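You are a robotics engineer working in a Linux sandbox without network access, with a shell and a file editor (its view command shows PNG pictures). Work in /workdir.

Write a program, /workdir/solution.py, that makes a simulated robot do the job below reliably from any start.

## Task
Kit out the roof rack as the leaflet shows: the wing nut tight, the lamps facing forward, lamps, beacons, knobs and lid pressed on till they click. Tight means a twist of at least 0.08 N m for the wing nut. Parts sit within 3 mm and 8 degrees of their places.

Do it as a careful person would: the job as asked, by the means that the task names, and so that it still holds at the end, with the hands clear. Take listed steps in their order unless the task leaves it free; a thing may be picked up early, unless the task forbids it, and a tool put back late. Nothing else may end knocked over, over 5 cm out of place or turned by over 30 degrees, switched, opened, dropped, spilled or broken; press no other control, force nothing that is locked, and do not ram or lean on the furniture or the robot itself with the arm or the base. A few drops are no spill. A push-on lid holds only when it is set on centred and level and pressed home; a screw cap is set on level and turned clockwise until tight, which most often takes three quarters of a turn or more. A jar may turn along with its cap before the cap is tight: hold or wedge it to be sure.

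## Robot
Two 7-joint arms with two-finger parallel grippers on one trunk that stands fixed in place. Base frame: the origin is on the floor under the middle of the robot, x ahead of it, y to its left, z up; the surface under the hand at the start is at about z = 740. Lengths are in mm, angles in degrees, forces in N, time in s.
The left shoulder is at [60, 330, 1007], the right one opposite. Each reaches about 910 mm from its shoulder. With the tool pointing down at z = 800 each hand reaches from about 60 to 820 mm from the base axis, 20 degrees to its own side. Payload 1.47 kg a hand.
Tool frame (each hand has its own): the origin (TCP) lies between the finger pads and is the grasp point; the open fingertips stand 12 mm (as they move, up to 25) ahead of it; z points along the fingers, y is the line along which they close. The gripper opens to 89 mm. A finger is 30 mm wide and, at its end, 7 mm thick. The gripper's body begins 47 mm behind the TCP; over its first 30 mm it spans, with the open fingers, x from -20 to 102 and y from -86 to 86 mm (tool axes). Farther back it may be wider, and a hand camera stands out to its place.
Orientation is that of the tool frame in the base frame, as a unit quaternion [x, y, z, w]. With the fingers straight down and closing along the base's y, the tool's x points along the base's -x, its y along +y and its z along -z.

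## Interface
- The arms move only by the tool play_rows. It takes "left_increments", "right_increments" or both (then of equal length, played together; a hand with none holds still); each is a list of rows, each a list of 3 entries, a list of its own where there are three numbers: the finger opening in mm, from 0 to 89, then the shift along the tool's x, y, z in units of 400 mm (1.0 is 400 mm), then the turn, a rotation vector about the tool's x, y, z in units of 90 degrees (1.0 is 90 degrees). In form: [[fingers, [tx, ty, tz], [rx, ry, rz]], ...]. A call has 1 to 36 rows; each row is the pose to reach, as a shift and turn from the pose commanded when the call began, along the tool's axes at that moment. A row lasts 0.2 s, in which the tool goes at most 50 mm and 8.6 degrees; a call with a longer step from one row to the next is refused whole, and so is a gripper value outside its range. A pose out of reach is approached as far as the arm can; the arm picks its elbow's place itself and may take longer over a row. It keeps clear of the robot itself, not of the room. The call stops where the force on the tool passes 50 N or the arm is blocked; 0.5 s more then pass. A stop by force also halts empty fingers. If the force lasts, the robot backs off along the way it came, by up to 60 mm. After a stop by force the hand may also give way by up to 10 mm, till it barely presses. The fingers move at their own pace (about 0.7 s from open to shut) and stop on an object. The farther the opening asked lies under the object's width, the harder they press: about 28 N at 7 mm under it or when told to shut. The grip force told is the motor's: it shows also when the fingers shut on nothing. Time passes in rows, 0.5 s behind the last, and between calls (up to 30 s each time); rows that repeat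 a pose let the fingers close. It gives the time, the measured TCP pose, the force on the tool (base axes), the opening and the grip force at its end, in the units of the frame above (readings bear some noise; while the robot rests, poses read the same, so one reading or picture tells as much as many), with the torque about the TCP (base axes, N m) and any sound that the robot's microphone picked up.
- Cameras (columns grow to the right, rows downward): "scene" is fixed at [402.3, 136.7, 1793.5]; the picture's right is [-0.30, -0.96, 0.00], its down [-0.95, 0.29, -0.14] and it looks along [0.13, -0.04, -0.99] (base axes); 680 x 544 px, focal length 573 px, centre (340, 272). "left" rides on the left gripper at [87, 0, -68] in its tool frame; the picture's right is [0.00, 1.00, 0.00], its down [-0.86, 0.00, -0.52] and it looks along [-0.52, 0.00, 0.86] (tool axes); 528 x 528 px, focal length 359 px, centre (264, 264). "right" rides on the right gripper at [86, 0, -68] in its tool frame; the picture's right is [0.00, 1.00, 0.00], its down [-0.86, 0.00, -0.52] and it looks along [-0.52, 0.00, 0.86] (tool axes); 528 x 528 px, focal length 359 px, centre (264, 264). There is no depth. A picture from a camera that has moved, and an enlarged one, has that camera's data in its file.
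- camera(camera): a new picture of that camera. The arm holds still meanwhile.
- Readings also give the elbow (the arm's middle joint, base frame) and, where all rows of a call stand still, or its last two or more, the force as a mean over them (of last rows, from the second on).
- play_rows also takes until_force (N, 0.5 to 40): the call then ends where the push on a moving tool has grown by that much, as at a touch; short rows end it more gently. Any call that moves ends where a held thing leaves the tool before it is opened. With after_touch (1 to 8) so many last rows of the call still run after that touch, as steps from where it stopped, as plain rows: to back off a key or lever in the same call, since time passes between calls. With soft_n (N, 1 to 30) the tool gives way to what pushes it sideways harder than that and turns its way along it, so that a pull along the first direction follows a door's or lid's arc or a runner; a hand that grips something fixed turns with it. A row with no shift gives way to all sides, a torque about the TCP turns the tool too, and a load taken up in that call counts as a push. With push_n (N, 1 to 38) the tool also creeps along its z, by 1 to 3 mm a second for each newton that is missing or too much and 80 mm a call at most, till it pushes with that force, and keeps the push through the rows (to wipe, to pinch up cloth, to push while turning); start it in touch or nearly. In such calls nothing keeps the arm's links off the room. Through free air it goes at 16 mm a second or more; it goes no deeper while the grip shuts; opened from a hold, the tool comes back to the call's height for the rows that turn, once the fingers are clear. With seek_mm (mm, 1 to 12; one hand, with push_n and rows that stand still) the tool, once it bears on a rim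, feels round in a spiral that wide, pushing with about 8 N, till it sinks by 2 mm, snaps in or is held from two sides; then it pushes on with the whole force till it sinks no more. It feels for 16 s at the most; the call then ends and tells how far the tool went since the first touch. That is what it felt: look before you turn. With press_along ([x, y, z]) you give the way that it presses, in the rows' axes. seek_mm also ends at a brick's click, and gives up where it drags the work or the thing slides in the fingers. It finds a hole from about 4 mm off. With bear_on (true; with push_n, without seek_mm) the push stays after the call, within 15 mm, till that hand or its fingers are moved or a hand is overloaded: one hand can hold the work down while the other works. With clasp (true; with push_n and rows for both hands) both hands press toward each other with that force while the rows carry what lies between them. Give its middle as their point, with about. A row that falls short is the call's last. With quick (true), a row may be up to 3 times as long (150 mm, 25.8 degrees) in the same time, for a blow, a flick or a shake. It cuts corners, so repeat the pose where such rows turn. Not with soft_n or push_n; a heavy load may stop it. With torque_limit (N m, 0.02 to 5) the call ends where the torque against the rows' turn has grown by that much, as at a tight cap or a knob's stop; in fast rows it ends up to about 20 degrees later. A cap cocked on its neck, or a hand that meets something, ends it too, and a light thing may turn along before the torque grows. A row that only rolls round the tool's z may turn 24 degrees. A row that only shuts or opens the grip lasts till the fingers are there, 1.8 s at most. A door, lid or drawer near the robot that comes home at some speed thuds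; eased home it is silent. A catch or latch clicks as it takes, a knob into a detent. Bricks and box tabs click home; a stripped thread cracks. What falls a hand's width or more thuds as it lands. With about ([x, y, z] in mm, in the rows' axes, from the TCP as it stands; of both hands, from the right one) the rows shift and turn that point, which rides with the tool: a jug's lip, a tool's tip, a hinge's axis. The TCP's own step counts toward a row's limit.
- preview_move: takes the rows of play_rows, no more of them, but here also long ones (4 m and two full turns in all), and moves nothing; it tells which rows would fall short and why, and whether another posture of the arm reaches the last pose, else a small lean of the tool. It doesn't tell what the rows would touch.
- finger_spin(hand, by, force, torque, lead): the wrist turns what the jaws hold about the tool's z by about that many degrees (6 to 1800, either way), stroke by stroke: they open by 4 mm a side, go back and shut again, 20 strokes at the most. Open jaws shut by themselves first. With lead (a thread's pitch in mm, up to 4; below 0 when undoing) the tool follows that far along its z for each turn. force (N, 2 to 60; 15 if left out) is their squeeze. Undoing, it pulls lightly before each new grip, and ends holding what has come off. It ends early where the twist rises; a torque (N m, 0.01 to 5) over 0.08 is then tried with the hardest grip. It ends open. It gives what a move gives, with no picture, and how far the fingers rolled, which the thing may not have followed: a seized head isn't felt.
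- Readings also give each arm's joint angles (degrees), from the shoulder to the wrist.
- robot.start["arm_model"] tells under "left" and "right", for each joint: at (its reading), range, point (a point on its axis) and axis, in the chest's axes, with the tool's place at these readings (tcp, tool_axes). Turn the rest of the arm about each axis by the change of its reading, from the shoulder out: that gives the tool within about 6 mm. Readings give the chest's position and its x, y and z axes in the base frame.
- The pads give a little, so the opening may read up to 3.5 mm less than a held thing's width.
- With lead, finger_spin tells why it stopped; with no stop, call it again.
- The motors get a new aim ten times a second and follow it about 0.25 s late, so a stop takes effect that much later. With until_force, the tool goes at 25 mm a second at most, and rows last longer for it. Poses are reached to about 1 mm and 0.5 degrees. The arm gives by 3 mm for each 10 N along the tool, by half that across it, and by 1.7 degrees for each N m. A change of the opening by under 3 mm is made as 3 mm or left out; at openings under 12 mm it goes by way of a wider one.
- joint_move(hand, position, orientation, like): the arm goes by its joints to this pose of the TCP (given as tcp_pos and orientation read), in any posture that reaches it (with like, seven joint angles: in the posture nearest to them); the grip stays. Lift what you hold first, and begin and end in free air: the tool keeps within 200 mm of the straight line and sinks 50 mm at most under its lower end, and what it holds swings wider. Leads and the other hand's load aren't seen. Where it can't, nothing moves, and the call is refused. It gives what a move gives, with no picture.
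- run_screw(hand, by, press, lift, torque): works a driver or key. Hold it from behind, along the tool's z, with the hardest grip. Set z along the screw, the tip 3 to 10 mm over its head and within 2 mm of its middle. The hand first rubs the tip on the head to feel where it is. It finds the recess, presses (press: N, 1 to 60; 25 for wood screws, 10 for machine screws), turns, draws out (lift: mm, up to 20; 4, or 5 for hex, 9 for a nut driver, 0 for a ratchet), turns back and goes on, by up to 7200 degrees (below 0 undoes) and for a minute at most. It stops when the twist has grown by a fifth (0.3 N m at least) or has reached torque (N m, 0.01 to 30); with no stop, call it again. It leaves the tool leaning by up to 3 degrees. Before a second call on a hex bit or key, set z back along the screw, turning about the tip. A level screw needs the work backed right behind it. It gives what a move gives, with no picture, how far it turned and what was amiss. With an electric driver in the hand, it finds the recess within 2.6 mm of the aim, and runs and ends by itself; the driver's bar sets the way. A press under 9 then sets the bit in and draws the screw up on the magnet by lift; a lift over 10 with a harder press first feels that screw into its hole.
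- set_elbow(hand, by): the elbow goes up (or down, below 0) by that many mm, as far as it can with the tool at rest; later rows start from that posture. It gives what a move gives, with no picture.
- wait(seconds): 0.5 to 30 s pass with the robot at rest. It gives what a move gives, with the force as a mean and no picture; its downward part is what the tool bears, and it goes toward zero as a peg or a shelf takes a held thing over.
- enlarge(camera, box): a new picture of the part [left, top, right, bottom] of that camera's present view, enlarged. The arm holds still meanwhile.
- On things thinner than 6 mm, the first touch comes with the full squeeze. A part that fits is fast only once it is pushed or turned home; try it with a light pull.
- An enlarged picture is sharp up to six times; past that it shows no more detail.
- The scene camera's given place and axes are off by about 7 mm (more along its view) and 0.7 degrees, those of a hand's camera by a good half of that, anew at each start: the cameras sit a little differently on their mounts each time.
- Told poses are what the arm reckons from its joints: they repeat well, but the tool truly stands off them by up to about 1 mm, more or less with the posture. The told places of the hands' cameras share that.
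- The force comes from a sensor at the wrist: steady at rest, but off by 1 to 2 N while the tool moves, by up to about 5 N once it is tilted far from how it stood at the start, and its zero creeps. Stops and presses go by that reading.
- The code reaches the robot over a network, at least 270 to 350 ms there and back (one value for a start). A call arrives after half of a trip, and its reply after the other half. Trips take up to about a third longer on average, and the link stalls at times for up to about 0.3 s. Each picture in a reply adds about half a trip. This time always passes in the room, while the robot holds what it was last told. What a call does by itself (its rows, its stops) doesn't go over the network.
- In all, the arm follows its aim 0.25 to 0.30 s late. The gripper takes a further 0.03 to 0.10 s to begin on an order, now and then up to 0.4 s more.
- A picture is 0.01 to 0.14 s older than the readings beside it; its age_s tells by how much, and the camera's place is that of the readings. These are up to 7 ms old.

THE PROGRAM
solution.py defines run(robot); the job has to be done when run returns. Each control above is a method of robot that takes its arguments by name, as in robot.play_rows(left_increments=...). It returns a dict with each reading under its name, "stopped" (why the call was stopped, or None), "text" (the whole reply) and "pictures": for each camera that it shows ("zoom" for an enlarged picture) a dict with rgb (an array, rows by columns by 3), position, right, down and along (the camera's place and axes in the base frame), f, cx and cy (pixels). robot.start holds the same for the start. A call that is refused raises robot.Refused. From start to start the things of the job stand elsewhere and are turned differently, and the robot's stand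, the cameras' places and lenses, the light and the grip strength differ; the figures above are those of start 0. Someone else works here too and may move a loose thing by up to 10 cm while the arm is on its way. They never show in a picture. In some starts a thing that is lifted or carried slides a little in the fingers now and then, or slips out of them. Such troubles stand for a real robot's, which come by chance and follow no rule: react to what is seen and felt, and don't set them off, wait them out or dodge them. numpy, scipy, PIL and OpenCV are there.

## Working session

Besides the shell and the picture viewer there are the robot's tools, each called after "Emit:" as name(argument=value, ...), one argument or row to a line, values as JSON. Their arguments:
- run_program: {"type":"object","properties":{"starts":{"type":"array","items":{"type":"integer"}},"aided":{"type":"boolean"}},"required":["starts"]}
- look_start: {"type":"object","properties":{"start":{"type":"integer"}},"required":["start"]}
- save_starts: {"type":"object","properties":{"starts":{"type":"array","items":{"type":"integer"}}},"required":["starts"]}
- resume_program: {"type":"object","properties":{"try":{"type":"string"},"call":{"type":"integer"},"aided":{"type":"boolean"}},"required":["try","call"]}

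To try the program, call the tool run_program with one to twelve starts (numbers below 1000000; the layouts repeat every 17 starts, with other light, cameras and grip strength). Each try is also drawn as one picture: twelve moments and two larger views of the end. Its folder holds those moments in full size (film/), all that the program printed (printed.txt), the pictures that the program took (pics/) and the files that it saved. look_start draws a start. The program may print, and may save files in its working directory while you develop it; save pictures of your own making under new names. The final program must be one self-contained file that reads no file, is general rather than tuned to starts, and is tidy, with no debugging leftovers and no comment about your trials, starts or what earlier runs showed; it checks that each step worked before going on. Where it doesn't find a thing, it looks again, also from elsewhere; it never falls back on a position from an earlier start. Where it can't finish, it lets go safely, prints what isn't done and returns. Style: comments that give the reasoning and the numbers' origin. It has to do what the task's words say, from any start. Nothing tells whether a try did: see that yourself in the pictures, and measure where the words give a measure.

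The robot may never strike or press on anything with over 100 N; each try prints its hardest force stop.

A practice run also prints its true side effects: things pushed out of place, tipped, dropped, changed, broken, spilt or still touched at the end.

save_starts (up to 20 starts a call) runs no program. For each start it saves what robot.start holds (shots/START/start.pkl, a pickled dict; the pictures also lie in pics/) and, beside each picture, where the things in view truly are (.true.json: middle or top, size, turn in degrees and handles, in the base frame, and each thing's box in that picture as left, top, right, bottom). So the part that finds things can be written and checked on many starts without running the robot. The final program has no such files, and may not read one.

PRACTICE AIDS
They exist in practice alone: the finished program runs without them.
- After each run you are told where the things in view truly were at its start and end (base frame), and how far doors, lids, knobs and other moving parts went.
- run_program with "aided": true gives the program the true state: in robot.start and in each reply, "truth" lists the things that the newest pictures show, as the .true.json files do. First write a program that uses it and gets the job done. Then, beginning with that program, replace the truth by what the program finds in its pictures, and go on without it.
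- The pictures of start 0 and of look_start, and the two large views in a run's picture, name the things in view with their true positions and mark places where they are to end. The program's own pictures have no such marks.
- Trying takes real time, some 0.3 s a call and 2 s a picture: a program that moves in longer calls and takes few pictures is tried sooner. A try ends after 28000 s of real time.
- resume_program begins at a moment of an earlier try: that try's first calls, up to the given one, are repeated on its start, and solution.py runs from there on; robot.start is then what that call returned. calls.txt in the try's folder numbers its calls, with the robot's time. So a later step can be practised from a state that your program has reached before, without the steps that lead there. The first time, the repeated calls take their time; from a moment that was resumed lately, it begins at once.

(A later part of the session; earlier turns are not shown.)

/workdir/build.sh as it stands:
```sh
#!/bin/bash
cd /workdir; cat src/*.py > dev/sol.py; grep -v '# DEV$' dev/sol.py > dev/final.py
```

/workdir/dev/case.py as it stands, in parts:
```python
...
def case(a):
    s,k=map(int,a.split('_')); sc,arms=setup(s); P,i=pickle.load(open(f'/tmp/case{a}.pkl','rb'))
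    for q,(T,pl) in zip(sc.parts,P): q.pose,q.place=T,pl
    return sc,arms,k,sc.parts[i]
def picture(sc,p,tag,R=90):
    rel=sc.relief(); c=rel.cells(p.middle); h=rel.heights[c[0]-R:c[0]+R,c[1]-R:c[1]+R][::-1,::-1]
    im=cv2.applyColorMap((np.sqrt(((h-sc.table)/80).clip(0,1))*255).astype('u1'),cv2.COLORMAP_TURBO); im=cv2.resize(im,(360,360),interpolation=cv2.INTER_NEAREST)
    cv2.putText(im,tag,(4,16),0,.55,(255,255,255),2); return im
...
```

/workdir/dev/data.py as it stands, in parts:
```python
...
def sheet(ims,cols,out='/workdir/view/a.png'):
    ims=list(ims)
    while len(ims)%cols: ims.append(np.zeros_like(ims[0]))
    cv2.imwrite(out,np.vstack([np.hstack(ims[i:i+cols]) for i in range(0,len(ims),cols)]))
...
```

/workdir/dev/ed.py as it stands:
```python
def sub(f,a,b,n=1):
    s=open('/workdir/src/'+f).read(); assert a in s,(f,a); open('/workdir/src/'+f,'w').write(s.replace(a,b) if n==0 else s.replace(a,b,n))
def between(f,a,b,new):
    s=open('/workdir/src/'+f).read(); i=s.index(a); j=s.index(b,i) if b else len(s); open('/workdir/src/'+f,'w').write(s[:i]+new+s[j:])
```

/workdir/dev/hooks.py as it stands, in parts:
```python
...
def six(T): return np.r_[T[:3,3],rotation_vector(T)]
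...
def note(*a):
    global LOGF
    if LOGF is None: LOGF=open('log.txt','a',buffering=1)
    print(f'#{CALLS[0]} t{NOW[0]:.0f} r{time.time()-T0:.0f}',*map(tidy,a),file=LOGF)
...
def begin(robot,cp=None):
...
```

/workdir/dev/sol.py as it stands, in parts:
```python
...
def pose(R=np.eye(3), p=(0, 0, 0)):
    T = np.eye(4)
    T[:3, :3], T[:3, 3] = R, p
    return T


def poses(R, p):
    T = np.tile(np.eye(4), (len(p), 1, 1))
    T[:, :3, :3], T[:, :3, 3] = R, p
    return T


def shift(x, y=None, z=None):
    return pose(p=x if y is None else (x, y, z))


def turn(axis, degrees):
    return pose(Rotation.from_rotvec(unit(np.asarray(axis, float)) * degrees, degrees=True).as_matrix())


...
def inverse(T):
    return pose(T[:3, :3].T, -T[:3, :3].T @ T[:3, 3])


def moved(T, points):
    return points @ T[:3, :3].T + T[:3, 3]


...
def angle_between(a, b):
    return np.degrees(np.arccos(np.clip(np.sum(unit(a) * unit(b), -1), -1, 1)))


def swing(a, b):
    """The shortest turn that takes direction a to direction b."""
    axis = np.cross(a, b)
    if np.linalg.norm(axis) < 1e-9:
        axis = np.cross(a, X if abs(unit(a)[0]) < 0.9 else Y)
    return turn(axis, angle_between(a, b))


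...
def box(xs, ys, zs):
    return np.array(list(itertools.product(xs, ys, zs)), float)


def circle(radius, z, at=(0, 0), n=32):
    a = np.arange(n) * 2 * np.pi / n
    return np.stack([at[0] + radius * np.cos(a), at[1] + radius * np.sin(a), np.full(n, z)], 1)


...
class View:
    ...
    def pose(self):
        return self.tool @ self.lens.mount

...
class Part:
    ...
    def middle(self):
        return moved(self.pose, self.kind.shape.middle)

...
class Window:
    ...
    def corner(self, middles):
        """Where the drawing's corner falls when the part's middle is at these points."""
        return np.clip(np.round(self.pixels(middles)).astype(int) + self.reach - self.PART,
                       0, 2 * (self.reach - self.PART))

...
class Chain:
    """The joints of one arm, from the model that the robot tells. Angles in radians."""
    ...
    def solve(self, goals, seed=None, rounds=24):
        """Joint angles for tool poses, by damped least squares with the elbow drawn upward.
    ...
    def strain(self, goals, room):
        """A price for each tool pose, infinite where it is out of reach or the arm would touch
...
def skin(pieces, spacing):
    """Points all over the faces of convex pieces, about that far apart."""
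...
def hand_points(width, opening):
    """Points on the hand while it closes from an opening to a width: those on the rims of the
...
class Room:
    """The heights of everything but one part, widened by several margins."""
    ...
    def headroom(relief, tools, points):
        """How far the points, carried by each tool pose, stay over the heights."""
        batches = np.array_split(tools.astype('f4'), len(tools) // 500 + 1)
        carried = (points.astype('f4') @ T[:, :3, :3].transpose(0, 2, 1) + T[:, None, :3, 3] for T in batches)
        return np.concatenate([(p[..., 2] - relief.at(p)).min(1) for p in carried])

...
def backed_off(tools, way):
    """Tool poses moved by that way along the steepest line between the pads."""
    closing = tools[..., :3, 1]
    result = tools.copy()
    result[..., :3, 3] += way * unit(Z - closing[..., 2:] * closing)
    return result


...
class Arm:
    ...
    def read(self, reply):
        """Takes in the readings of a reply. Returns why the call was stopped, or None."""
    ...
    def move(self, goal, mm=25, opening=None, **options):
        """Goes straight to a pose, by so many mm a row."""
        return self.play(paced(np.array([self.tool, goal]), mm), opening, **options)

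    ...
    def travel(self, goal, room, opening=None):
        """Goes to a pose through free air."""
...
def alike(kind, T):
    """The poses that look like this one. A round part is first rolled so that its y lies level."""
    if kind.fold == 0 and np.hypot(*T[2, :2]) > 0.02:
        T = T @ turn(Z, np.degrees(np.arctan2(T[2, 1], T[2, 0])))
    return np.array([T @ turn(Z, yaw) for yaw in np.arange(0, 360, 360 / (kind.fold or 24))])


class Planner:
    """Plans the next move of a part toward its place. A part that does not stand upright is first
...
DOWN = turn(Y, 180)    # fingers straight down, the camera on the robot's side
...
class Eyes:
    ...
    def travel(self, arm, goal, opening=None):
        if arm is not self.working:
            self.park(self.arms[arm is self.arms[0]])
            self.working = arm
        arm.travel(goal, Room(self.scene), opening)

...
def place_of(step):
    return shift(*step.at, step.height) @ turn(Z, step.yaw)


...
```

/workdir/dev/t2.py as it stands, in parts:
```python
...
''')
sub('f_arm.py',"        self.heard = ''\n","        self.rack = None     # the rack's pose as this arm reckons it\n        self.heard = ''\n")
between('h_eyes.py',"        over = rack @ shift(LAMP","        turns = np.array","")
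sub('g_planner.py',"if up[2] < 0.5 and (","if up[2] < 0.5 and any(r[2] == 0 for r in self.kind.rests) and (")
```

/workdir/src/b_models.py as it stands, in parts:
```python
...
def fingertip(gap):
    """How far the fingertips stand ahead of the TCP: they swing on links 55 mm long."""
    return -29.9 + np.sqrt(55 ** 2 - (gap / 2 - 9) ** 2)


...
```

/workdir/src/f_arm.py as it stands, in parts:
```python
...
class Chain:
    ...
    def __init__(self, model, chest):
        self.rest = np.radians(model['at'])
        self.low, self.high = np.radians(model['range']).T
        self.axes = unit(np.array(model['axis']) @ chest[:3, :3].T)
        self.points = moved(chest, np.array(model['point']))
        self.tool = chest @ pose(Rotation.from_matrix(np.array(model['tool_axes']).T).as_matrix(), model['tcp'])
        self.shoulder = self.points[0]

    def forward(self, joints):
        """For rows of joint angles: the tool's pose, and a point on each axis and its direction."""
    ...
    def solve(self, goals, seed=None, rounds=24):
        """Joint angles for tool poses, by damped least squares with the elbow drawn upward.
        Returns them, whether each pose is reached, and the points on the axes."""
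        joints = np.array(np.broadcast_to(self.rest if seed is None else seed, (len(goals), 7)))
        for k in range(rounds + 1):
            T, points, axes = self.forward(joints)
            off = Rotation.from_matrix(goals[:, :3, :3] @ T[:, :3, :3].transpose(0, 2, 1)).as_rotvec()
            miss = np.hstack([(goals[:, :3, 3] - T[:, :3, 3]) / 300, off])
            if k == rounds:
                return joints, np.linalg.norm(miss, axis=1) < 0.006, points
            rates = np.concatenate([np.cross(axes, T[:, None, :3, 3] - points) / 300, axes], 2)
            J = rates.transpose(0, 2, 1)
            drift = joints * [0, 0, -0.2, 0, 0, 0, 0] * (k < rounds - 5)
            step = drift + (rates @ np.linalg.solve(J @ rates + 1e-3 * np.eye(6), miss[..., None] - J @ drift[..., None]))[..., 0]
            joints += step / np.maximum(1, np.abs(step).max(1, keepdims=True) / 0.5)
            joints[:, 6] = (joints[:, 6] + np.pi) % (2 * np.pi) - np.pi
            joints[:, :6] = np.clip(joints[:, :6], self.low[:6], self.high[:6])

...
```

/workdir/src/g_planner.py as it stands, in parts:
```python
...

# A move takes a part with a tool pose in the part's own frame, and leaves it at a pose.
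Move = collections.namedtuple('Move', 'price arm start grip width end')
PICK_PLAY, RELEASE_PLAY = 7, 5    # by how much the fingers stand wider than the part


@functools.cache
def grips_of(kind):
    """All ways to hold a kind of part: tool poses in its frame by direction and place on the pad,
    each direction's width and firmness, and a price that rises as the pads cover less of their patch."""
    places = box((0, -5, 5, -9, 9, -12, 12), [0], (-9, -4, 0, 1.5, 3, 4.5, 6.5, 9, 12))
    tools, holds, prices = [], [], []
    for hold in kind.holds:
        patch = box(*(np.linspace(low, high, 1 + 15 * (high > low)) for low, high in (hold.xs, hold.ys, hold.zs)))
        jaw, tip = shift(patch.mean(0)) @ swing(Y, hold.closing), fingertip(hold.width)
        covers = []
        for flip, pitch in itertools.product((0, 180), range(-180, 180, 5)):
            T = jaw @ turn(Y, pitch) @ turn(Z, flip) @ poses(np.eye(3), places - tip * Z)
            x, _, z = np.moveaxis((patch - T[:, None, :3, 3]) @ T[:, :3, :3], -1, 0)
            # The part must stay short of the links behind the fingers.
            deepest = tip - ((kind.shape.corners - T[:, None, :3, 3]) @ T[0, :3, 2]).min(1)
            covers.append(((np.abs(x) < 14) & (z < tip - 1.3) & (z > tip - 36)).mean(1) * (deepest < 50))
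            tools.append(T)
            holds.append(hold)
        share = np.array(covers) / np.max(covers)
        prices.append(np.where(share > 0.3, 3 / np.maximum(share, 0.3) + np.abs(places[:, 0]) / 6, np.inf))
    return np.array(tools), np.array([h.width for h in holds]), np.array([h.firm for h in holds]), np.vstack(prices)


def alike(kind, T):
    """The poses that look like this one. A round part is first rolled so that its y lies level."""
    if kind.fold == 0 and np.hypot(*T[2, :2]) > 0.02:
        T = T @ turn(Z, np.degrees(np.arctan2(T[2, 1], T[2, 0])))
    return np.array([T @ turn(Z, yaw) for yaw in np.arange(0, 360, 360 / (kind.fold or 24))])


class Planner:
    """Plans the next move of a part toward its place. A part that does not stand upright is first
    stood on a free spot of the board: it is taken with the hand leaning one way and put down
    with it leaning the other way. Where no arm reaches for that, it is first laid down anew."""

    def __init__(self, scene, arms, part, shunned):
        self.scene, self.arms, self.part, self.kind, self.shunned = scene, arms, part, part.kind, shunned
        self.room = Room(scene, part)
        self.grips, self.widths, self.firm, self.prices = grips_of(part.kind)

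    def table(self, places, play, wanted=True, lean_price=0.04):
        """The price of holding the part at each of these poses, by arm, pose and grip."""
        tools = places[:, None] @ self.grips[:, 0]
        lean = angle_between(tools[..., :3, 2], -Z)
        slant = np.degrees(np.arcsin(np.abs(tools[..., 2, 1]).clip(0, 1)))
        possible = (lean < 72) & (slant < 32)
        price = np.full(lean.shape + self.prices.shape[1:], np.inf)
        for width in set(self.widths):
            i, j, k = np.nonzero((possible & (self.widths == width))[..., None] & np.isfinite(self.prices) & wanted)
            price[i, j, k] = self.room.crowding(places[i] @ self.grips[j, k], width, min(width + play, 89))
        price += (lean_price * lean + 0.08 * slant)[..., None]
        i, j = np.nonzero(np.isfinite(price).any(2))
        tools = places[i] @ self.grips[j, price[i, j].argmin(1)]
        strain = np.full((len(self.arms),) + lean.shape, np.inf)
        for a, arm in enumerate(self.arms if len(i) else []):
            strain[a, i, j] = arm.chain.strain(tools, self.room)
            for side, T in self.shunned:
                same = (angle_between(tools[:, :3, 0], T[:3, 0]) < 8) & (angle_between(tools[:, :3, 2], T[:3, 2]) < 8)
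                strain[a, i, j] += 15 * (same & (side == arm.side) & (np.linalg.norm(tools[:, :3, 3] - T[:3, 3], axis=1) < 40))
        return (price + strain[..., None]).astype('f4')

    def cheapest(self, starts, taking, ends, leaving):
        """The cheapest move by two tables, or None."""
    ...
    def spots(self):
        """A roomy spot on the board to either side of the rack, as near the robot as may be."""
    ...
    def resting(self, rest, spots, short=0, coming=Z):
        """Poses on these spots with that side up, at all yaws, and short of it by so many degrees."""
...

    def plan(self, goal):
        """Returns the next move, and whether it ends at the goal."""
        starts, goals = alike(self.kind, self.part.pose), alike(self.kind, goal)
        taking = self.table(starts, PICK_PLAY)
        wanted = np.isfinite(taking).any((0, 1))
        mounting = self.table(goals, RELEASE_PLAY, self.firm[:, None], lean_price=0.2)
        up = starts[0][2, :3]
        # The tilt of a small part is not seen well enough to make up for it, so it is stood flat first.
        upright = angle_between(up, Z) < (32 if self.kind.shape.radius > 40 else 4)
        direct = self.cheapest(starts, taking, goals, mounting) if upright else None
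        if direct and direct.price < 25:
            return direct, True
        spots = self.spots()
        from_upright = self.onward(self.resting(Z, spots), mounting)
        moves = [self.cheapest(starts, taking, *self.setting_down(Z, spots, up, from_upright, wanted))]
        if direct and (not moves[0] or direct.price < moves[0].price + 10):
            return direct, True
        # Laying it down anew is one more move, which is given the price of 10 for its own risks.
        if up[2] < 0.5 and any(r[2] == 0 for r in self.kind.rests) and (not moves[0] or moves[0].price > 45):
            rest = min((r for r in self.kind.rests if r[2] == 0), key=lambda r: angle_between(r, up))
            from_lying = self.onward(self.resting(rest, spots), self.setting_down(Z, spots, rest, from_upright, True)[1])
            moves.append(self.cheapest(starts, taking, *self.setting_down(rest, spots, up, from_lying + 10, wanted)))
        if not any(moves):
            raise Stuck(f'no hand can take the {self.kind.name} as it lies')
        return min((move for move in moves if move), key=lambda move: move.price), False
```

```bash
cd /workdir/dev; export OMP_NUM_THREADS=1 OPENBLAS_NUM_THREADS=1; cat > /tmp/t.py <<'E'
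import sys; sys.path.insert(0,'/workdir/dev')
from case import *
for a in '108_3','108_2':
    sc,arms,k,p=case(a); pl=Planner(sc,arms,p,[]); goals=alike(p.kind,sc.rack@place_of(STEPS[k]))
    tools=goals[0]@pl.grips; j=np.nonzero(angle_between(tools[:,0,:3,2],-Z)<1)[0]
    T=tools[j[0],:9]; f,r=hand_points(30,35)
    print(a,sc.rack[:3,3],pl.prices[j[0],:9],'\n',pl.room.headroom(pl.room.tight,T,f),pl.room.headroom(pl.room.roomy,T,r),[x.chain.strain(tools[j,3],pl.room) for x in arms])
    P=moved(T[3],f); h=P[:,2]-pl.room.tight.at(P); print(moved(inverse(sc.rack),P[h.argmin()]))
E
python /tmp/t.py
```

```text
108_3 [564.  -79.5 769.6] [ inf  inf  inf 5.33 3.69 3.   3.   3.   3.  ] 
 [12.25  7.25  3.25  1.75  0.25 -1.25 -3.25 -5.75 -8.75] [35.93 30.93 26.93 25.43 23.93 22.43 20.43 17.93 14.93] [array([inf, inf]), array([inf, inf])]
[ 68.   -36.    14.75]
108_2 [564.  -79.5 769.6] [ inf  inf  inf 5.33 3.69 3.   3.   3.   3.  ] 
 [13.75  8.75  4.75  3.25  1.75  0.25 -1.75 -4.25 -7.25] [29.93 24.93 20.93 19.43 17.93 16.43 14.43 11.93  8.93] [array([inf, inf]), array([inf, inf])]
[ 61.   -83.5   16.75]
```

```bash
cd /workdir/dev; export OMP_NUM_THREADS=1 OPENBLAS_NUM_THREADS=1; cat > /tmp/t.py <<'E'
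import sys; sys.path.insert(0,'/workdir/dev')
from case import *
for a in '108_3','109_3','105_1':
    sc,arms,k,p=case(a); print(a,moved(inverse(sc.station),sc.leaflet[0]).round())
    T=np.array([shift(sc.rack[:3,3]+[53,-52,30])@turn(Z,y)@DOWN for y in range(0,360,45)])
    room=Room(sc,p)
    for x in arms:
        J,ok,pts=x.chain.solve(T); print(x.side,ok,x.chain.strain(T,room)); print(np.degrees(J).round()[::4], pts[0,5:], room.wide.at(pts[0,5:]))
E
python /tmp/t.py
```

```text
108_3 [[ 207. -183.  -30.]
 [ 349. -175.  285.]
 [ 409. -172.  285.]
 [ 409. -172.  -30.]
 [ 183.  261.  -30.]
 [ 326.  268.  285.]
 [ 386.  271.  285.]
 [ 386.  271.  -30.]]
left [ True  True  True  True  True  True  True  True] [inf inf inf inf inf inf inf inf]
[[  40.   76.   -2.   24.    2.   80. -141.]
 [  41.   76.   -5.   24.    4.   80.   39.]] [[ 558.11  -83.48 1046.48]
 [ 616.91 -131.51  949.4 ]] [815.3 799.8]
right [ True  True  True False False  True  True  True] [inf inf inf inf inf  0.  0.  0.]
[[  31.   35.  -13.   97.   10.   48. -167.]
 [ 156. -116.  -57.   93. -119.  121.   53.]] [[ 543.09 -148.83 1046.36]
 [ 617.03 -131.47  949.3 ]] [799.6 799.8]
109_3 [[ 210. -222.  -30.]
 [ 353. -222.  285.]
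 [ 413. -222.  285.]
 [ 413. -222.  -30.]
 [ 210.  222.  -30.]
 [ 353.  222.  285.]
 [ 413.  222.  285.]
 [ 413.  222.  -30.]]
left [False False False False False False False False] [inf inf inf inf inf inf inf inf]
[[  43.   74.   -0.   27.    0.   78. -137.]
 [  44.   65.   -2.   44.    2.   70.   42.]] [[ 536.79 -107.84 1044.65]
 [ 593.23 -159.65  948.21]] [799.8 815.3]
right [ True  True  True  True False  True  True  True] [inf inf 4.8 inf inf 0.  0.  0. ]
[[  27.   33.  -14.  102.   10.   47. -172.]
 [ 148. -116.  -59.   97. -116.  121.   51.]] [[ 541.8  -192.54 1046.46]
 [ 617.03 -181.46  949.4 ]] [799.6 799.8]
105_1 [[ 207. -255.  -30.]
 [ 350. -255.  285.]
 [ 410. -255.  285.]
 [ 410. -255.  -30.]
 [ 207.  189.  -30.]
 [ 350.  189.  285.]
 [ 410.  189.  285.]
 [ 410.  189.  -30.]]
left [ True  True  True  True  True  True  True  True] [0.98 0.98 0.99 0.99 1.   0.99 0.98  inf]
[[  39.   57.   -5.   59.    4.   65. -145.]
 [  41.   57.   -7.   59.    7.   65.   33.]] [[ 554.4   -38.38 1046.35]
 [ 616.92  -81.46  949.4 ]] [799.8 799.8]
right [ True  True  True  True  True  True  True  True] [3.31 0.43 3.22  inf  inf 0.   0.   0.  ]
[[  33.   38.  -12.   92.    9.   51. -162.]
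 [ 164. -116.  -55.   88. -122.  121.   55.]] [[ 544.83 -105.48 1046.38]
 [ 617.03  -81.55  949.4 ]] [796.6 799.8]
```

```bash
cd /workdir/dev; export OMP_NUM_THREADS=1 OPENBLAS_NUM_THREADS=1; cat > /tmp/e.py <<'E'
import sys; sys.path.insert(0,'/workdir/dev')
from ed import *
sub('f_arm.py',"""        for k in range(rounds + 1):
            T, points, axes = self.forward(joints)
            off""","""        # The last joint takes up the roll first, lest the whole arm be swung round for it.
        T, _, axes = self.forward(joints)
        left = T[:, :3, :3].transpose(0, 2, 1) @ goals[:, :3, :3]
        joints[:, 6] += np.sign(axes[0, 6] @ T[0, :3, 2]) * np.arctan2(left[:, 1, 0] - left[:, 0, 1], left[:, 0, 0] + left[:, 1, 1])
        for k in range(rounds + 1):
            T, points, axes = self.forward(joints)
            off""")
E
python /tmp/e.py; ../build.sh; python /tmp/t.py | grep -A1 -E '^(left|right)'; python case.py 105_1 106_1 106_7 106_13 107_7 107_12 108_10 110_9 112_1 113_1 113_7 114_15 114_18 115_5 116_1 116_6 116_13
```

```text
left [ True  True  True  True  True  True  True  True] [inf inf inf inf inf inf inf inf]
[[  40.   76.   -2.   24.    2.   80. -141.]
--
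right [ True  True  True  True  True  True  True  True] [inf  0.  0.  0.  0.  0.  0.  0.]
[[  31.   35.  -13.   97.   10.   48. -167.]
--
left [False False False False False False False False] [inf inf inf inf inf inf inf inf]
[[  43.   74.   -0.   27.    0.   78. -137.]
--
right [ True  True  True  True  True  True  True  True] [inf  0.  0.  0.  0.  0.  0.  0.]
[[  27.   33.  -14.  102.   10.   47. -172.]
--
left [ True  True  True  True  True  True  True  True] [0.98 0.98 0.99 0.99 0.99 0.99 0.98  inf]
[[  39.   57.   -5.   59.    4.   65. -145.]
--
right [ True  True  True  True  True  True  True  True] [3.31 0.51 0.   0.   0.   0.   0.   0.  ]
[[  33.   38.  -12.   92.    9.   51. -162.]
105_1 wing nut [728. -37. 750.] up [ 0.37  0.83 -0.41] free {15.7: 0, 14.0: 0, 31.8: 0} reach {15.7: 0, 14.0: 0, 31.8: 0} leans 
106_1 wing nut [830. 192. 750.] up [-0.03  0.97  0.24] free {15.7: 0, 14.0: 0, 31.8: 4} reach {15.7: 0, 14.0: 0, 31.8: 0} leans [14. 19.]
106_7 beacon [851.  19. 748.] up [ 1.    0.03 -0.  ] free {22.0: 144, 15.5: 24} reach {22.0: 0, 15.5: 0} leans [ 0. 30.]
106_13 green can [853. -75. 761.] up [ 1. -0.  0.] free {17.0: 11, 35.0: 0, 46.7: 0} reach {17.0: 0, 35.0: 0, 46.7: 0} leans [ 0. 25.]
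107_7 beacon [792.  22. 748.] up [ 0.88 -0.47 -0.  ] free {22.0: 0, 15.5: 16} reach {22.0: 0, 15.5: 0} leans [ 0. 25.]
107_12 red can [800. -48. 748.] up [-0. -1.  0.] free {17.0: 0, 35.0: 0, 46.7: 4} reach {17.0: 0, 35.0: 0, 46.7: 0} leans [ 5. 15.]
108_10 extinguisher [745. -46. 751.] up [-0.  1.  0.] free {15.0: 7} reach {15.0: 2} leans [ 0. 25.]
110_9 lid [ 775. -117.  754.] up [-0.15  0.51  0.84] free {37.0: 0, 55.0: 26} reach {37.0: 0, 55.0: 10} leans [ 9. 30.]
112_1 wing nut [798. 262. 746.] up [-0.  1.  0.] free {15.7: 2, 14.0: 0, 31.8: 0} reach {15.7: 0, 14.0: 0, 31.8: 0} leans [60. 60.]
113_1 wing nut [728. 166. 747.] up [-0.41  0.91  0.09] free {15.7: 0, 14.0: 0, 31.8: 0} reach {15.7: 0, 14.0: 0, 31.8: 0} leans 
113_7 beacon [811. 317. 746.] up [ 0.96  0.2  -0.21] free {22.0: 0, 15.5: 0} reach {22.0: 0, 15.5: 0} leans 
114_15 lamp [ 638. -297.  747.] up [ 1. -0. -0.] free {16.0: 0, 32.0: 0, 21.5: 0} reach {16.0: 0, 32.0: 0, 21.5: 0} leans 
114_18 lamp [ 575. -291.  752.] up [ 0.47 -0.79 -0.4 ] free {16.0: 2, 32.0: 0, 21.5: 0} reach {16.0: 0, 32.0: 0, 21.5: 0} leans [28. 28.]
115_5 knob [546. 282. 747.] up [ 1.    0.02 -0.  ] free {12.1: 0, 14.0: 0} reach {12.1: 0, 14.0: 0} leans 
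116_1 wing nut [777. 102. 750.] up [-0.48  0.81 -0.34] free {15.7: 4, 14.0: 0, 31.8: 0} reach {15.7: 0, 14.0: 0, 31.8: 0} leans [22. 24.]
116_6 beacon [733. -91. 756.] up [ 1.   -0.01 -0.  ] free {22.0: 144, 15.5: 0} reach {22.0: 0, 15.5: 0} leans [ 0. 65.]
116_13 green can [ 799. -188.  757.] up [1. 0. 0.] free {17.0: 22, 35.0: 0, 46.7: 0} reach {17.0: 0, 35.0: 0, 46.7: 0} leans [ 0. 60.]
```

```bash
cd /workdir/dev; export OMP_NUM_THREADS=1 OPENBLAS_NUM_THREADS=1; cat > /tmp/e.py <<'E'
import sys; sys.path.insert(0,'/workdir/dev')
from ed import *
between('g_planner.py',"# A move takes","def alike","""# A move takes a part with a tool pose in the part's own frame, and leaves it at a pose.
Move = collections.namedtuple('Move', 'price arm start grip width end')
PICK_PLAY, RELEASE_PLAY = 7, 5    # by how much the fingers stand wider than the part

# Tool poses in a part's frame, by direction and place on the pad; each direction's width and
# firmness; and a price that rises as the pads cover less of their patches.
Grips = collections.namedtuple('Grips', 'tools widths firm prices')


def grips_at(shape, closing, width, patches, firm, risk=0):
    \"\"\"All ways to close the fingers along a direction on patches, which are sets of points.\"\"\"
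    places = box((0, -5, 5, -9, 9, -12, 12), [0], (-9, -4, 0, 1.5, 3, 4.5, 6.5, 9, 12))
    jaw, tip = shift(np.mean([patch.mean(0) for patch in patches], 0)) @ swing(Y, closing), fingertip(width)
    tools, covers = [], []
    for flip, pitch in itertools.product((0, 180), range(-180, 180, 5)):
        T = jaw @ turn(Y, pitch) @ turn(Z, flip) @ poses(np.eye(3), places - tip * Z)
        on_pads = [(patch - T[:, None, :3, 3]) @ T[:, :3, :3] - tip * Z for patch in patches]
        # The part must stay short of the links behind the fingers.
        deepest = tip - ((shape.corners - T[:, None, :3, 3]) @ T[0, :3, 2]).min(1)
        covers.append(np.min([((np.abs(p[..., 0]) < 14) & (p[..., 2] < -1.3) & (p[..., 2] > -36)).mean(1)
                              for p in on_pads], 0) * (deepest < 50))
        tools.append(T)
    share = np.array(covers) / max(np.max(covers), 0.2)
    prices = np.where(share > 0.3, 3 / np.maximum(share, 0.3) + np.abs(places[:, 0]) / 6 + risk, np.inf)
    return Grips(np.array(tools), np.full(len(tools), width), np.full(len(tools), firm), prices)


def joined(grips):
    return Grips(*map(np.concatenate, zip(*grips)))


@functools.cache
def grips_of(kind):
    def patch(hold):
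        return box(*(np.linspace(low, high, 1 + 15 * (high > low)) for low, high in (hold.xs, hold.ys, hold.zs)))

    return joined(grips_at(kind.shape, hold.closing, hold.width, [patch(hold)], hold.firm) for hold in kind.holds)


def pinches_of(part):
    \"\"\"Grips that close level, at any yaw, on whatever stands out farthest. The part may turn in
    them, so they only serve to get it out of a corner. Rubber pads hold it while the line between
    the two contacts is within 40 degrees of the closing direction.\"\"\"
    shape, grips = part.kind.shape, [grips_of(part.kind)]
    points = skin(shape.pieces, 1.5)
    for yaw in range(0, 180, 10):
        closing = turn(Z, yaw)[:3, 0] @ part.pose[:3, :3]
        along = points @ closing
        patches = [points[along > along.max() - 1.5], points[along < along.min() + 1.5]]
        askew = angle_between(patches[0].mean(0) - patches[1].mean(0), closing)
        if askew < 40 and np.ptp(along) < 80:
            grips.append(grips_at(shape, closing, np.ceil(np.ptp(along)), [p[::len(p) // 40 + 1] for p in patches], False, 2 + askew / 6))
    return joined(grips)


""")
sub('g_planner.py',"""    def __init__(self, scene, arms, part, shunned):""","""    def __init__(self, scene, arms, part, shunned, grips):""")
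sub('g_planner.py',"= grips_of(part.kind)\n\n    def table","= grips\n\n    def table")
sub('g_planner.py',"""    def plan(self, goal):""","""    def shift_aside(self):
        \"\"\"A move that takes the part to a free spot and leaves it lying as it does, or None.\"\"\"
        starts = self.part.pose[None]
        taking = self.table(starts, PICK_PLAY)
        ends = self.resting(self.part.pose[2, :3], self.spots())
        return self.cheapest(starts, taking, ends, self.table(ends, PICK_PLAY, np.isfinite(taking).any((0, 1))))

    def plan(self, goal):""")
E
python /tmp/e.py; ../build.sh; sed -i 's/Planner(sc,arms,p,\[\])/Planner(sc,arms,p,[],grips_of(p.kind))/' plan.py case.py
cat > pinch.py <<'E'
from case import *
for a in sys.argv[1:]:
    sc,arms,k,p=case(a); t0=time.time(); pl=Planner(sc,arms,p,[],pinches_of(p)); m=pl.shift_aside()
    if m: T=m.start@m.grip; print(a,p.kind.name,p.middle.round(),m.arm.side,round(m.price,1),'w',m.width,'lean',angle_between(T[:3,2],-Z).round(),f'{time.time()-t0:.0f}s')
    else:
        for x in arms: x.chain.strain=lambda T,r:np.zeros(len(T))
        t=pl.table(p.pose[None],PICK_PLAY); ok=np.isfinite(t).any((0,1,3)); tools=p.pose@pl.grips[ok,0]
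        print(a,p.kind.name,p.middle.round(),'NONE free',ok.sum(),'leans',np.percentile(angle_between(tools[:,:3,2],-Z),[0,100]).round() if ok.any() else '',sorted(set(pl.widths.tolist())))
E
python pinch.py 105_1 106_1 106_7 106_13 107_7 107_12 108_10 110_9 112_1 113_1 113_7 114_15 114_18 115_5 116_1 116_6 116_13
```

```text
105_1 wing nut [728. -37. 750.] NONE free 5 leans [ 2. 13.] [14.0, 15.7, 19.0, 20.0, 22.0, 23.0, 24.0, 25.0, 26.0, 27.0, 28.0, 29.0, 30.0, 31.0, 31.8, 32.0]
106_1 wing nut [830. 192. 750.] left 17.3 w 32.0 lean 28.0 1s
106_7 beacon [851.  19. 748.] NONE free 119 leans [ 1. 34.] [15.5, 17.0, 19.0, 21.0, 22.0, 23.0, 24.0, 25.0, 26.0]
106_13 green can [853. -75. 761.] NONE free 70 leans [ 0. 35.] [17.0, 35.0, 38.0, 39.0, 43.0, 46.0, 46.7, 48.0, 49.0]
107_7 beacon [792.  22. 748.] left 21.1 w 16.0 lean 27.0 1s
107_12 red can [800. -48. 748.] NONE free 16 leans [ 0. 20.] [17.0, 35.0, 38.0, 39.0, 43.0, 44.0, 46.7, 48.0, 49.0, 52.0, 53.0, 55.0, 56.0]
108_10 extinguisher [745. -46. 751.] right 21.8 w 17.0 lean 8.0 1s
110_9 lid [ 775. -117.  754.] right 12.7 w 55.0 lean 25.0 1s
112_1 wing nut [798. 262. 746.] left 18.3 w 31.0 lean 16.0 1s
113_1 wing nut [728. 166. 747.] NONE free 0 leans  [14.0, 15.7, 18.0, 21.0, 24.0, 26.0, 28.0, 30.0, 31.0, 31.8, 32.0]
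113_7 beacon [811. 317. 746.] NONE free 0 leans  [15.5, 17.0, 20.0, 22.0, 24.0, 25.0, 26.0]
114_15 lamp [ 638. -297.  747.] NONE free 0 leans  [16.0, 21.5, 22.0, 23.0, 25.0, 26.0, 28.0, 29.0, 30.0, 31.0, 32.0, 33.0]
114_18 lamp [ 575. -291.  752.] right 19.7 w 21.0 lean 26.0 1s
115_5 knob [546. 282. 747.] left 17.5 w 16.0 lean 0.0 1s
116_1 wing nut [777. 102. 750.] NONE free 3 leans [10. 24.] [14.0, 15.7, 19.0, 21.0, 23.0, 25.0, 26.0, 28.0, 29.0, 30.0, 31.0, 31.8, 32.0]
116_6 beacon [733. -91. 756.] NONE free 251 leans [ 0. 65.] [15.5, 17.0, 18.0, 19.0, 21.0, 22.0, 23.0, 24.0, 25.0, 26.0]
116_13 green can [ 799. -188.  757.] NONE free 73 leans [ 0. 60.] [17.0, 18.0, 35.0, 40.0, 41.0, 44.0, 45.0, 46.7, 47.0, 48.0, 49.0]
```

```bash
cd /workdir/dev; export OMP_NUM_THREADS=1 OPENBLAS_NUM_THREADS=1; cat > why.py <<'E'
from case import *
ims=[]
for a in sys.argv[1:]:
    sc,arms,k,p=case(a); pl=Planner(sc,arms,p,[],pinches_of(p)); room=pl.room
    tools=p.pose@pl.grips; lean=angle_between(tools[:,0,:3,2],-Z); sl=np.abs(tools[:,0,2,1])
    j=np.nonzero((lean<72)&(sl<.53))[0]
    st=np.min([x.chain.strain(tools[j,3],room) for x in arms],0); j=j[np.isfinite(st)]
    best=[]
    for w in set(pl.widths[j]):
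        jj=j[pl.widths[j]==w]; a_,k_=np.nonzero(np.isfinite(pl.prices[jj])); T=tools[jj[a_],k_]
        if not len(T): continue
        f,r=hand_points(w,w+7); hf=room.headroom(room.tight,T,f)-1; hr=room.headroom(room.roomy,T,r)-6; hb=room.headroom(room.tight,backed_off(T,14),f)-1
        m=np.minimum(np.minimum(hf,hb),hr); i=m.argmax(); best.append((m[i],w,hf[i],hr[i],T[i]))
    im=picture(sc,p,a+' '+p.kind.name,120)
    if best:
        m,w,hf,hr,T=max(best,key=lambda b:b[0]); f,r=hand_points(w,w+7)
        for pts,rel,mg in (f,room.tight,1),(r,room.roomy,6):
            P=moved(T,pts); h=P[:,2]-rel.at(P)-mg
            for q,hh in zip(P,h):
                u,v=(180-(q-p.middle)[[1,0]]*1.5).astype(int); cv2.circle(im,(u,v),2 if hh<0 else 0,(255,0,255) if hh<0 else (255,255,255),-1)
        print(a,p.kind.name,'reachable',len(j),'w',w,'fingers %.1f rest %.1f'%(hf,hr),'lean',angle_between(T[:3,2],-Z).round(),'leaflet',moved(inverse(sc.station),sc.leaflet[0])[[0,4],:2].round().tolist(),'at',moved(inverse(sc.station),p.middle).round())
    else: print(a,'nothing reachable')
    ims.append(im)
sheet(ims,4)
E
python why.py 105_1 106_7 106_13 107_12 113_1 113_7 114_15 116_1 116_6 116_13
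```

```text
105_1 wing nut reachable 238 w 25.0 fingers -1.8 rest -0.1 lean 5.0 leaflet [[207.0, -255.0], [207.0, 189.0]] at [164.  -8. -19.]
106_7 beacon reachable 7 w 25.0 fingers 1.7 rest -5.8 lean 38.0 leaflet [[223.0, -234.0], [215.0, 210.0]] at [187.  49. -22.]
106_13 nothing reachable
107_12 red can reachable 68 w 49.0 fingers 2.4 rest 3.5 lean 20.0 leaflet [[216.0, -213.0], [216.0, 231.0]] at [186. -68. -21.]
113_1 wing nut reachable 414 w 15.7 fingers -1.5 rest 8.3 lean 5.0 leaflet [[208.0, -216.0], [224.0, 228.0]] at [164.  96. -22.]
113_7 beacon reachable 155 w 22.0 fingers -3.6 rest 18.5 lean 14.0 leaflet [[208.0, -216.0], [224.0, 228.0]] at [247. 246. -23.]
114_15 lamp reachable 53 w 30.0 fingers -4.6 rest -4.7 lean 50.0 leaflet [[216.0, -171.0], [216.0, 273.0]] at [  24. -318.  -22.]
116_1 wing nut reachable 175 w 30.0 fingers 1.7 rest 9.3 lean 10.0 leaflet [[216.0, -234.0], [216.0, 210.0]] at [163.  82. -20.]
116_6 beacon reachable 82 w 25.0 fingers 4.5 rest 0.6 lean 25.0 leaflet [[216.0, -234.0], [216.0, 210.0]] at [ 119. -111.  -14.]
116_13 nothing reachable
```

View /workdir/view/a.png

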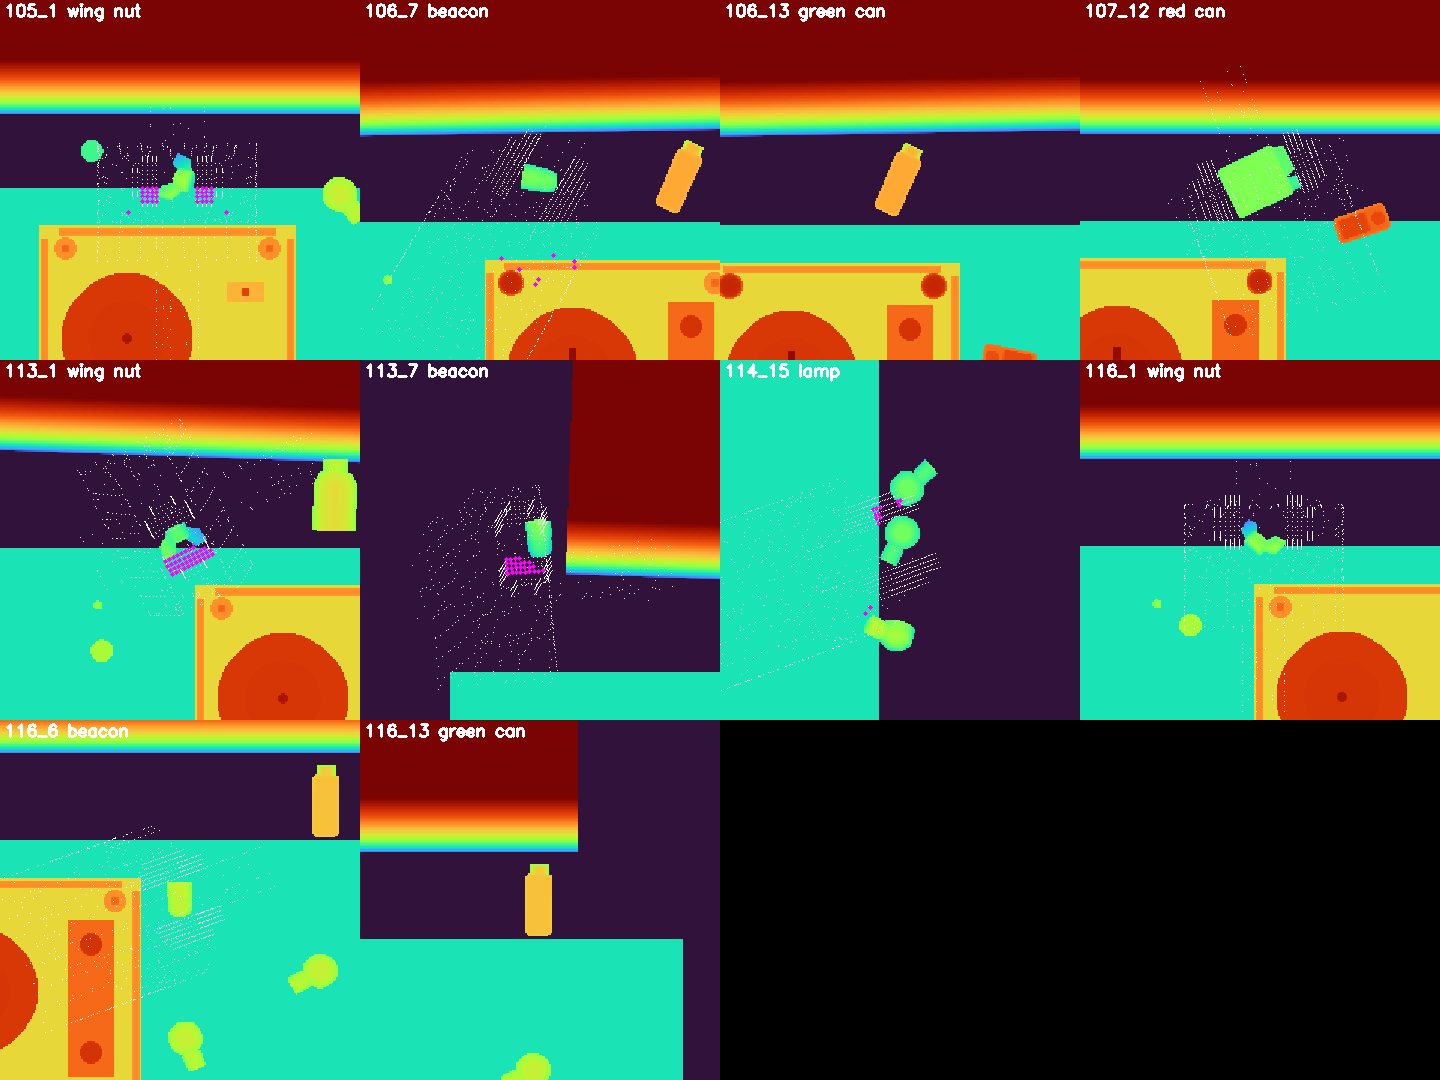

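```bash
cd /workdir/dev; export OMP_NUM_THREADS=1 OPENBLAS_NUM_THREADS=1; cat > /tmp/t.py <<'E'
import sys; sys.path.insert(0,'/workdir/dev')
from case import *
for a in '116_13','106_13':
    sc,arms,k,p=case(a); room=Room(sc,p); x=arms[1]
    T=np.array([shift(p.middle)@turn(Y,-l)@turn(Z,y)@DOWN for y in (0,180) for l in (0,15,30,45,60)])
    J,ok,pts=x.chain.solve(T); print(a,p.middle,ok,x.chain.strain(T,room)); print(np.c_[np.degrees(J).round(),pts[:,5].round(),pts[:,6].round(),room.wide.at(pts[:,5:]).round()])
print(np.degrees(x.chain.low),np.degrees(x.chain.high),x.chain.points)
E
python /tmp/t.py
```

```text
116_13 [ 798.7  -188.18  756.8 ] [False False False False False False False False False False] [inf inf inf inf inf inf inf inf inf inf]
[[ 175.  -90.  -23.    5. -157.   93. -167.  698. -385. 1004.  775. -389.  908.  785. 1060.]
 [ 175. -116.  -32.   59. -156.   99. -157.  667. -220. 1005.  764. -191.  934.  764.  749.]
 [ 155. -116.  -61.   80. -146.   85. -143.  623. -235.  981.  728. -190.  934.  764.  764.]
 [ 143. -116.  -78.   88. -152.   68. -130.  592. -248.  911.  696. -191.  879.  757.  764.]
 [ 138. -116.  -89.   92. -168.   56. -116.  570. -258.  858.  671. -190.  839.  757.  764.]
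 [ 175. -107.  -23.   37. -157.  107.   18.  704. -310. 1004.  780. -297.  907.  749.  749.]
 [ 175. -116.  -32.   59. -156.   99.   23.  667. -220. 1005.  764. -191.  934.  764.  749.]
 [ 155. -116.  -61.   80. -146.   85.   37.  623. -235.  981.  728. -190.  934.  764.  764.]
 [ 143. -116.  -78.   88. -152.   68.   50.  592. -248.  911.  696. -191.  879.  757.  764.]
 [ 138. -116.  -89.   92. -168.   56.   64.  570. -258.  858.  671. -190.  839.  757.  764.]]
106_13 [853.08 -74.61 760.78] [False False False  True  True False False False  True  True] [inf inf inf inf inf inf inf inf inf inf]
[[ 175.  -90.  -88.    9.  -93.   89. -154.  703. -359. 1007.  781. -355.  911.  749.  749.]
 [ 175.  -67.  -46.   -3. -149.   60. -172.  646. -412. 1230.  766. -439. 1229.  785. 1060.]
 [ 175. -110.  -54.   46. -148.   75. -143.  677. -187.  943.  781. -151.  889.  795.  805.]
 [  31.   75.  -23.   55.   -3.   11. -145.  635. -119.  891.  747.  -75.  867.  815.  805.]
 [  43.   84.  -44.   61.   17.   -7. -143.  609. -121.  832.  723.  -75.  836.  815.  805.]
 [ 175.  -90.  -88.    9.  -93.   89.   26.  703. -359. 1007.  781. -355.  911.  749.  749.]
 [ 175.  -67.  -46.   -3. -149.   60.    8.  647. -412. 1229.  767. -439. 1228.  785. 1060.]
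 [ 175. -110.  -54.   46. -148.   75.   37.  677. -187.  943.  782. -152.  889.  795.  805.]
 [  31.   75.  -23.   55.   -3.   11.   35.  635. -119.  891.  747.  -75.  867.  815.  805.]
 [  43.   84.  -44.   61.   17.   -7.   37.  609. -121.  832.  723.  -75.  836.  815.  805.]]
[-175. -116. -175.   -3. -175.  -95. -175.] [175. 118. 175. 181. 175. 178. 175.] [[  60.13 -329.98 1007.  ]
 [  60.13 -329.98 1007.  ]
 [   6.51 -522.9  1220.9 ]
 [  47.4  -504.18 1248.  ]
 [ 326.32 -307.77 1331.3 ]
 [ 326.32 -307.77 1331.3 ]
 [ 383.8  -257.85 1234.4 ]]
```

```bash
cd /workdir/dev; export OMP_NUM_THREADS=1 OPENBLAS_NUM_THREADS=1; cat > /tmp/e.py <<'E'
import sys; sys.path.insert(0,'/workdir/dev')
from ed import *
sub('f_arm.py',"""        joints = np.array(np.broadcast_to(self.rest if seed is None else seed, (len(goals), 7)))
""","""        joints = np.array(np.broadcast_to(np.radians([0, 30, 0, 90, 0, 60, 0]) if seed is None else seed, (len(goals), 7)))
        if seed is None:
            x, y, _ = (goals[:, :3, 3] - self.shoulder).T
            joints[:, 0] = self.axes[0, 2] * np.arctan2(y, x)
""")
sub('f_arm.py',"""        self.low, self.high = np.radians(model['range']).T
""","""        self.low, self.high = np.radians(model['range']).T
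        self.low[3] = np.radians(27)    # the elbow is straight at 23 degrees and must not fold over
""")
sub('f_arm.py',"""J @ rates + 1e-3 * np.eye(6)""","""J @ rates + (1e-3 + 0.5 ** (k + 2)) * np.eye(6)""")
E
python /tmp/e.py; ../build.sh; python /tmp/t.py | head -24;  python pinch.py 105_1 106_1 106_7 106_13 107_7 107_12 108_10 110_9 112_1 113_1 113_7 114_15 114_18 115_5 116_1 116_6 116_13
```

```text
116_13 [ 798.7  -188.18  756.8 ] [False  True  True  True  True False  True  True  True  True] [ inf  inf 5.36  inf  inf  inf 0.88 3.66  inf  inf]
[[  11.   87.    0.   27.   -0.   87. -169.  688. -209.  898.  724. -203.  780.  764.  764.]
 [  12.   63.   -1.   59.   -4.   43. -166.  664. -207.  976.  760. -188.  901.  764.  749.]
 [  15.   56.   -5.   80.  -10.   15. -158.  614. -217.  935.  724. -188.  887.  762.  764.]
 [  26.   58.  -18.   90.    0.  -10. -158.  574. -217.  881.  693. -188.  863.  749.  764.]
 [  26.   65.  -14.   90.   21.  -32. -177.  547. -193.  814.  669. -188.  832.  758.  764.]
 [  11.   87.    0.   27.   -0.   87.   11.  688. -209.  898.  724. -202.  780.  764.  764.]
 [  12.   63.   -1.   59.   -4.   43.   14.  664. -207.  976.  760. -188.  901.  764.  749.]
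 [  15.   56.   -5.   80.  -10.   15.   22.  614. -217.  935.  724. -188.  887.  762.  764.]
 [  26.   58.  -18.   90.    0.  -10.   22.  574. -217.  881.  693. -188.  863.  749.  764.]
 [  26.   65.  -14.   90.   21.  -32.    3.  547. -193.  814.  669. -188.  832.  758.  764.]]
106_13 [853.08 -74.61 760.78] [False False False  True  True False False False  True  True] [inf inf inf inf inf inf inf inf inf inf]
[[  18.  118.    0.   27.   -1.  178. -163.  530. -178.  587.  417. -215.  619.  758.  740.]
 [  20.   71.   -2.   42.   -3.   61. -160.  664. -119.  993.  746.  -97.  905.  815.  805.]
 [  21.   88.   -4.   27.   -9.   46. -154.  661. -116.  889.  761.  -87.  823.  817.  805.]
 [  25.   74.  -14.   54.  -24.   12. -132.  642. -131.  899.  747.  -75.  867.  815.  805.]
 [  42.   84.  -44.   62.   10.   -8. -136.  612. -127.  837.  723.  -75.  836.  815.  805.]
 [  18.  118.    0.   27.   -1.  178.   17.  530. -178.  587.  417. -215.  619.  758.  740.]
 [  20.   71.   -2.   42.   -3.   61.   20.  664. -120.  993.  746.  -97.  904.  815.  805.]
 [  21.   88.   -4.   27.   -9.   45.   26.  661. -115.  893.  762.  -86.  828.  817.  805.]
 [  25.   74.  -14.   54.  -24.   12.   48.  642. -131.  899.  747.  -75.  867.  815.  805.]
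 [  42.   84.  -44.   62.   11.   -8.   44.  612. -127.  837.  723.  -75.  836.  815.  805.]]
[-175. -116. -175.   27. -175.  -95. -175.] [175. 118. 175. 181. 175. 178. 175.] [[  60.13 -329.98 1007.  ]
 [  60.13 -329.98 1007.  ]
105_1 wing nut [728. -37. 750.] NONE free 5 leans [ 2. 13.] [14.0, 15.7, 19.0, 20.0, 22.0, 23.0, 24.0, 25.0, 26.0, 27.0, 28.0, 29.0, 30.0, 31.0, 31.8, 32.0]
106_1 wing nut [830. 192. 750.] left 17.4 w 32.0 lean 28.0 1s
106_7 beacon [851.  19. 748.] NONE free 119 leans [ 1. 34.] [15.5, 17.0, 19.0, 21.0, 22.0, 23.0, 24.0, 25.0, 26.0]
106_13 green can [853. -75. 761.] right 23.6 w 43.0 lean 35.0 1s
107_7 beacon [792.  22. 748.] left 21.2 w 16.0 lean 27.0 1s
107_12 red can [800. -48. 748.] NONE free 16 leans [ 0. 20.] [17.0, 35.0, 38.0, 39.0, 43.0, 44.0, 46.7, 48.0, 49.0, 52.0, 53.0, 55.0, 56.0]
108_10 extinguisher [745. -46. 751.] right 20.5 w 17.0 lean 8.0 1s
110_9 lid [ 775. -117.  754.] right 12.8 w 55.0 lean 25.0 1s
112_1 wing nut [798. 262. 746.] left 18.3 w 31.0 lean 16.0 1s
113_1 wing nut [728. 166. 747.] NONE free 0 leans  [14.0, 15.7, 18.0, 21.0, 24.0, 26.0, 28.0, 30.0, 31.0, 31.8, 32.0]
113_7 beacon [811. 317. 746.] NONE free 0 leans  [15.5, 17.0, 20.0, 22.0, 24.0, 25.0, 26.0]
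114_15 lamp [ 638. -297.  747.] NONE free 0 leans  [16.0, 21.5, 22.0, 23.0, 25.0, 26.0, 28.0, 29.0, 30.0, 31.0, 32.0, 33.0]
114_18 lamp [ 575. -291.  752.] right 18.2 w 29.0 lean 1.0 1s
115_5 knob [546. 282. 747.] left 17.5 w 16.0 lean 0.0 1s
116_1 wing nut [777. 102. 750.] NONE free 3 leans [10. 24.] [14.0, 15.7, 19.0, 21.0, 23.0, 25.0, 26.0, 28.0, 29.0, 30.0, 31.0, 31.8, 32.0]
116_6 beacon [733. -91. 756.] right 9.2 w 22.0 lean 0.0 2s
116_13 green can [ 799. -188.  757.] right 6.9 w 17.0 lean 15.0 1s
```

```bash
cd /workdir; cat > solution.py <<'E'
exec(open('/workdir/dev/sol.py').read()); exec(open('/workdir/dev/hooks.py').read())
def run(robot):
    global VERBOSE
    job=begin(robot,'/workdir/runs/012_start0/cp_wheel.pkl')
    arm=job.arms[0]; sc=job.scene; R=arm.robot; VERBOSE=True
    arm.chain=Chain(robot.start['arm_model']['left'] if 'arm_model' in robot.start else R.start['arm_model']['left'],pose(np.eye(3),[0,0,1007.1]))
    # left arm toward the right side, clear of the leaflet
    def at(d,lean,yaw,z=850,az=-42):
        return shift(60,330,z)@turn(Z,az)@shift(d,0,0)@turn(Y,-lean)@turn(Z,yaw)@DOWN
    job.eyes.travel(arm,at(650,0,180),40)
    for d,lean in [(700,0),(712,0),(718,0),(722,0),(726,0),(700,10),(780,25),(830,35),(850,35),(860,35),(866,35),(850,45),(850,55),(850,65),(800,65),(800,45),(750,60),(700,30)]:
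        T=at(d,lean,180); J,ok,_=arm.chain.solve(T[None]); t0=NOW[0]
        st=arm.move(T,15); note('TEST',d,lean,ok,np.degrees(J[0]).round(),'got',np.degrees(arm.joints).round(),six(inverse(T)@arm.tool).round(1),st,NOW[0]-t0)
    # grip force
    job.eyes.travel(arm,at(600,0,180),40)
E
grep -n "cp_wheel" -r runs/012_start0/log.txt | head -2
```

```text
(no output)
```

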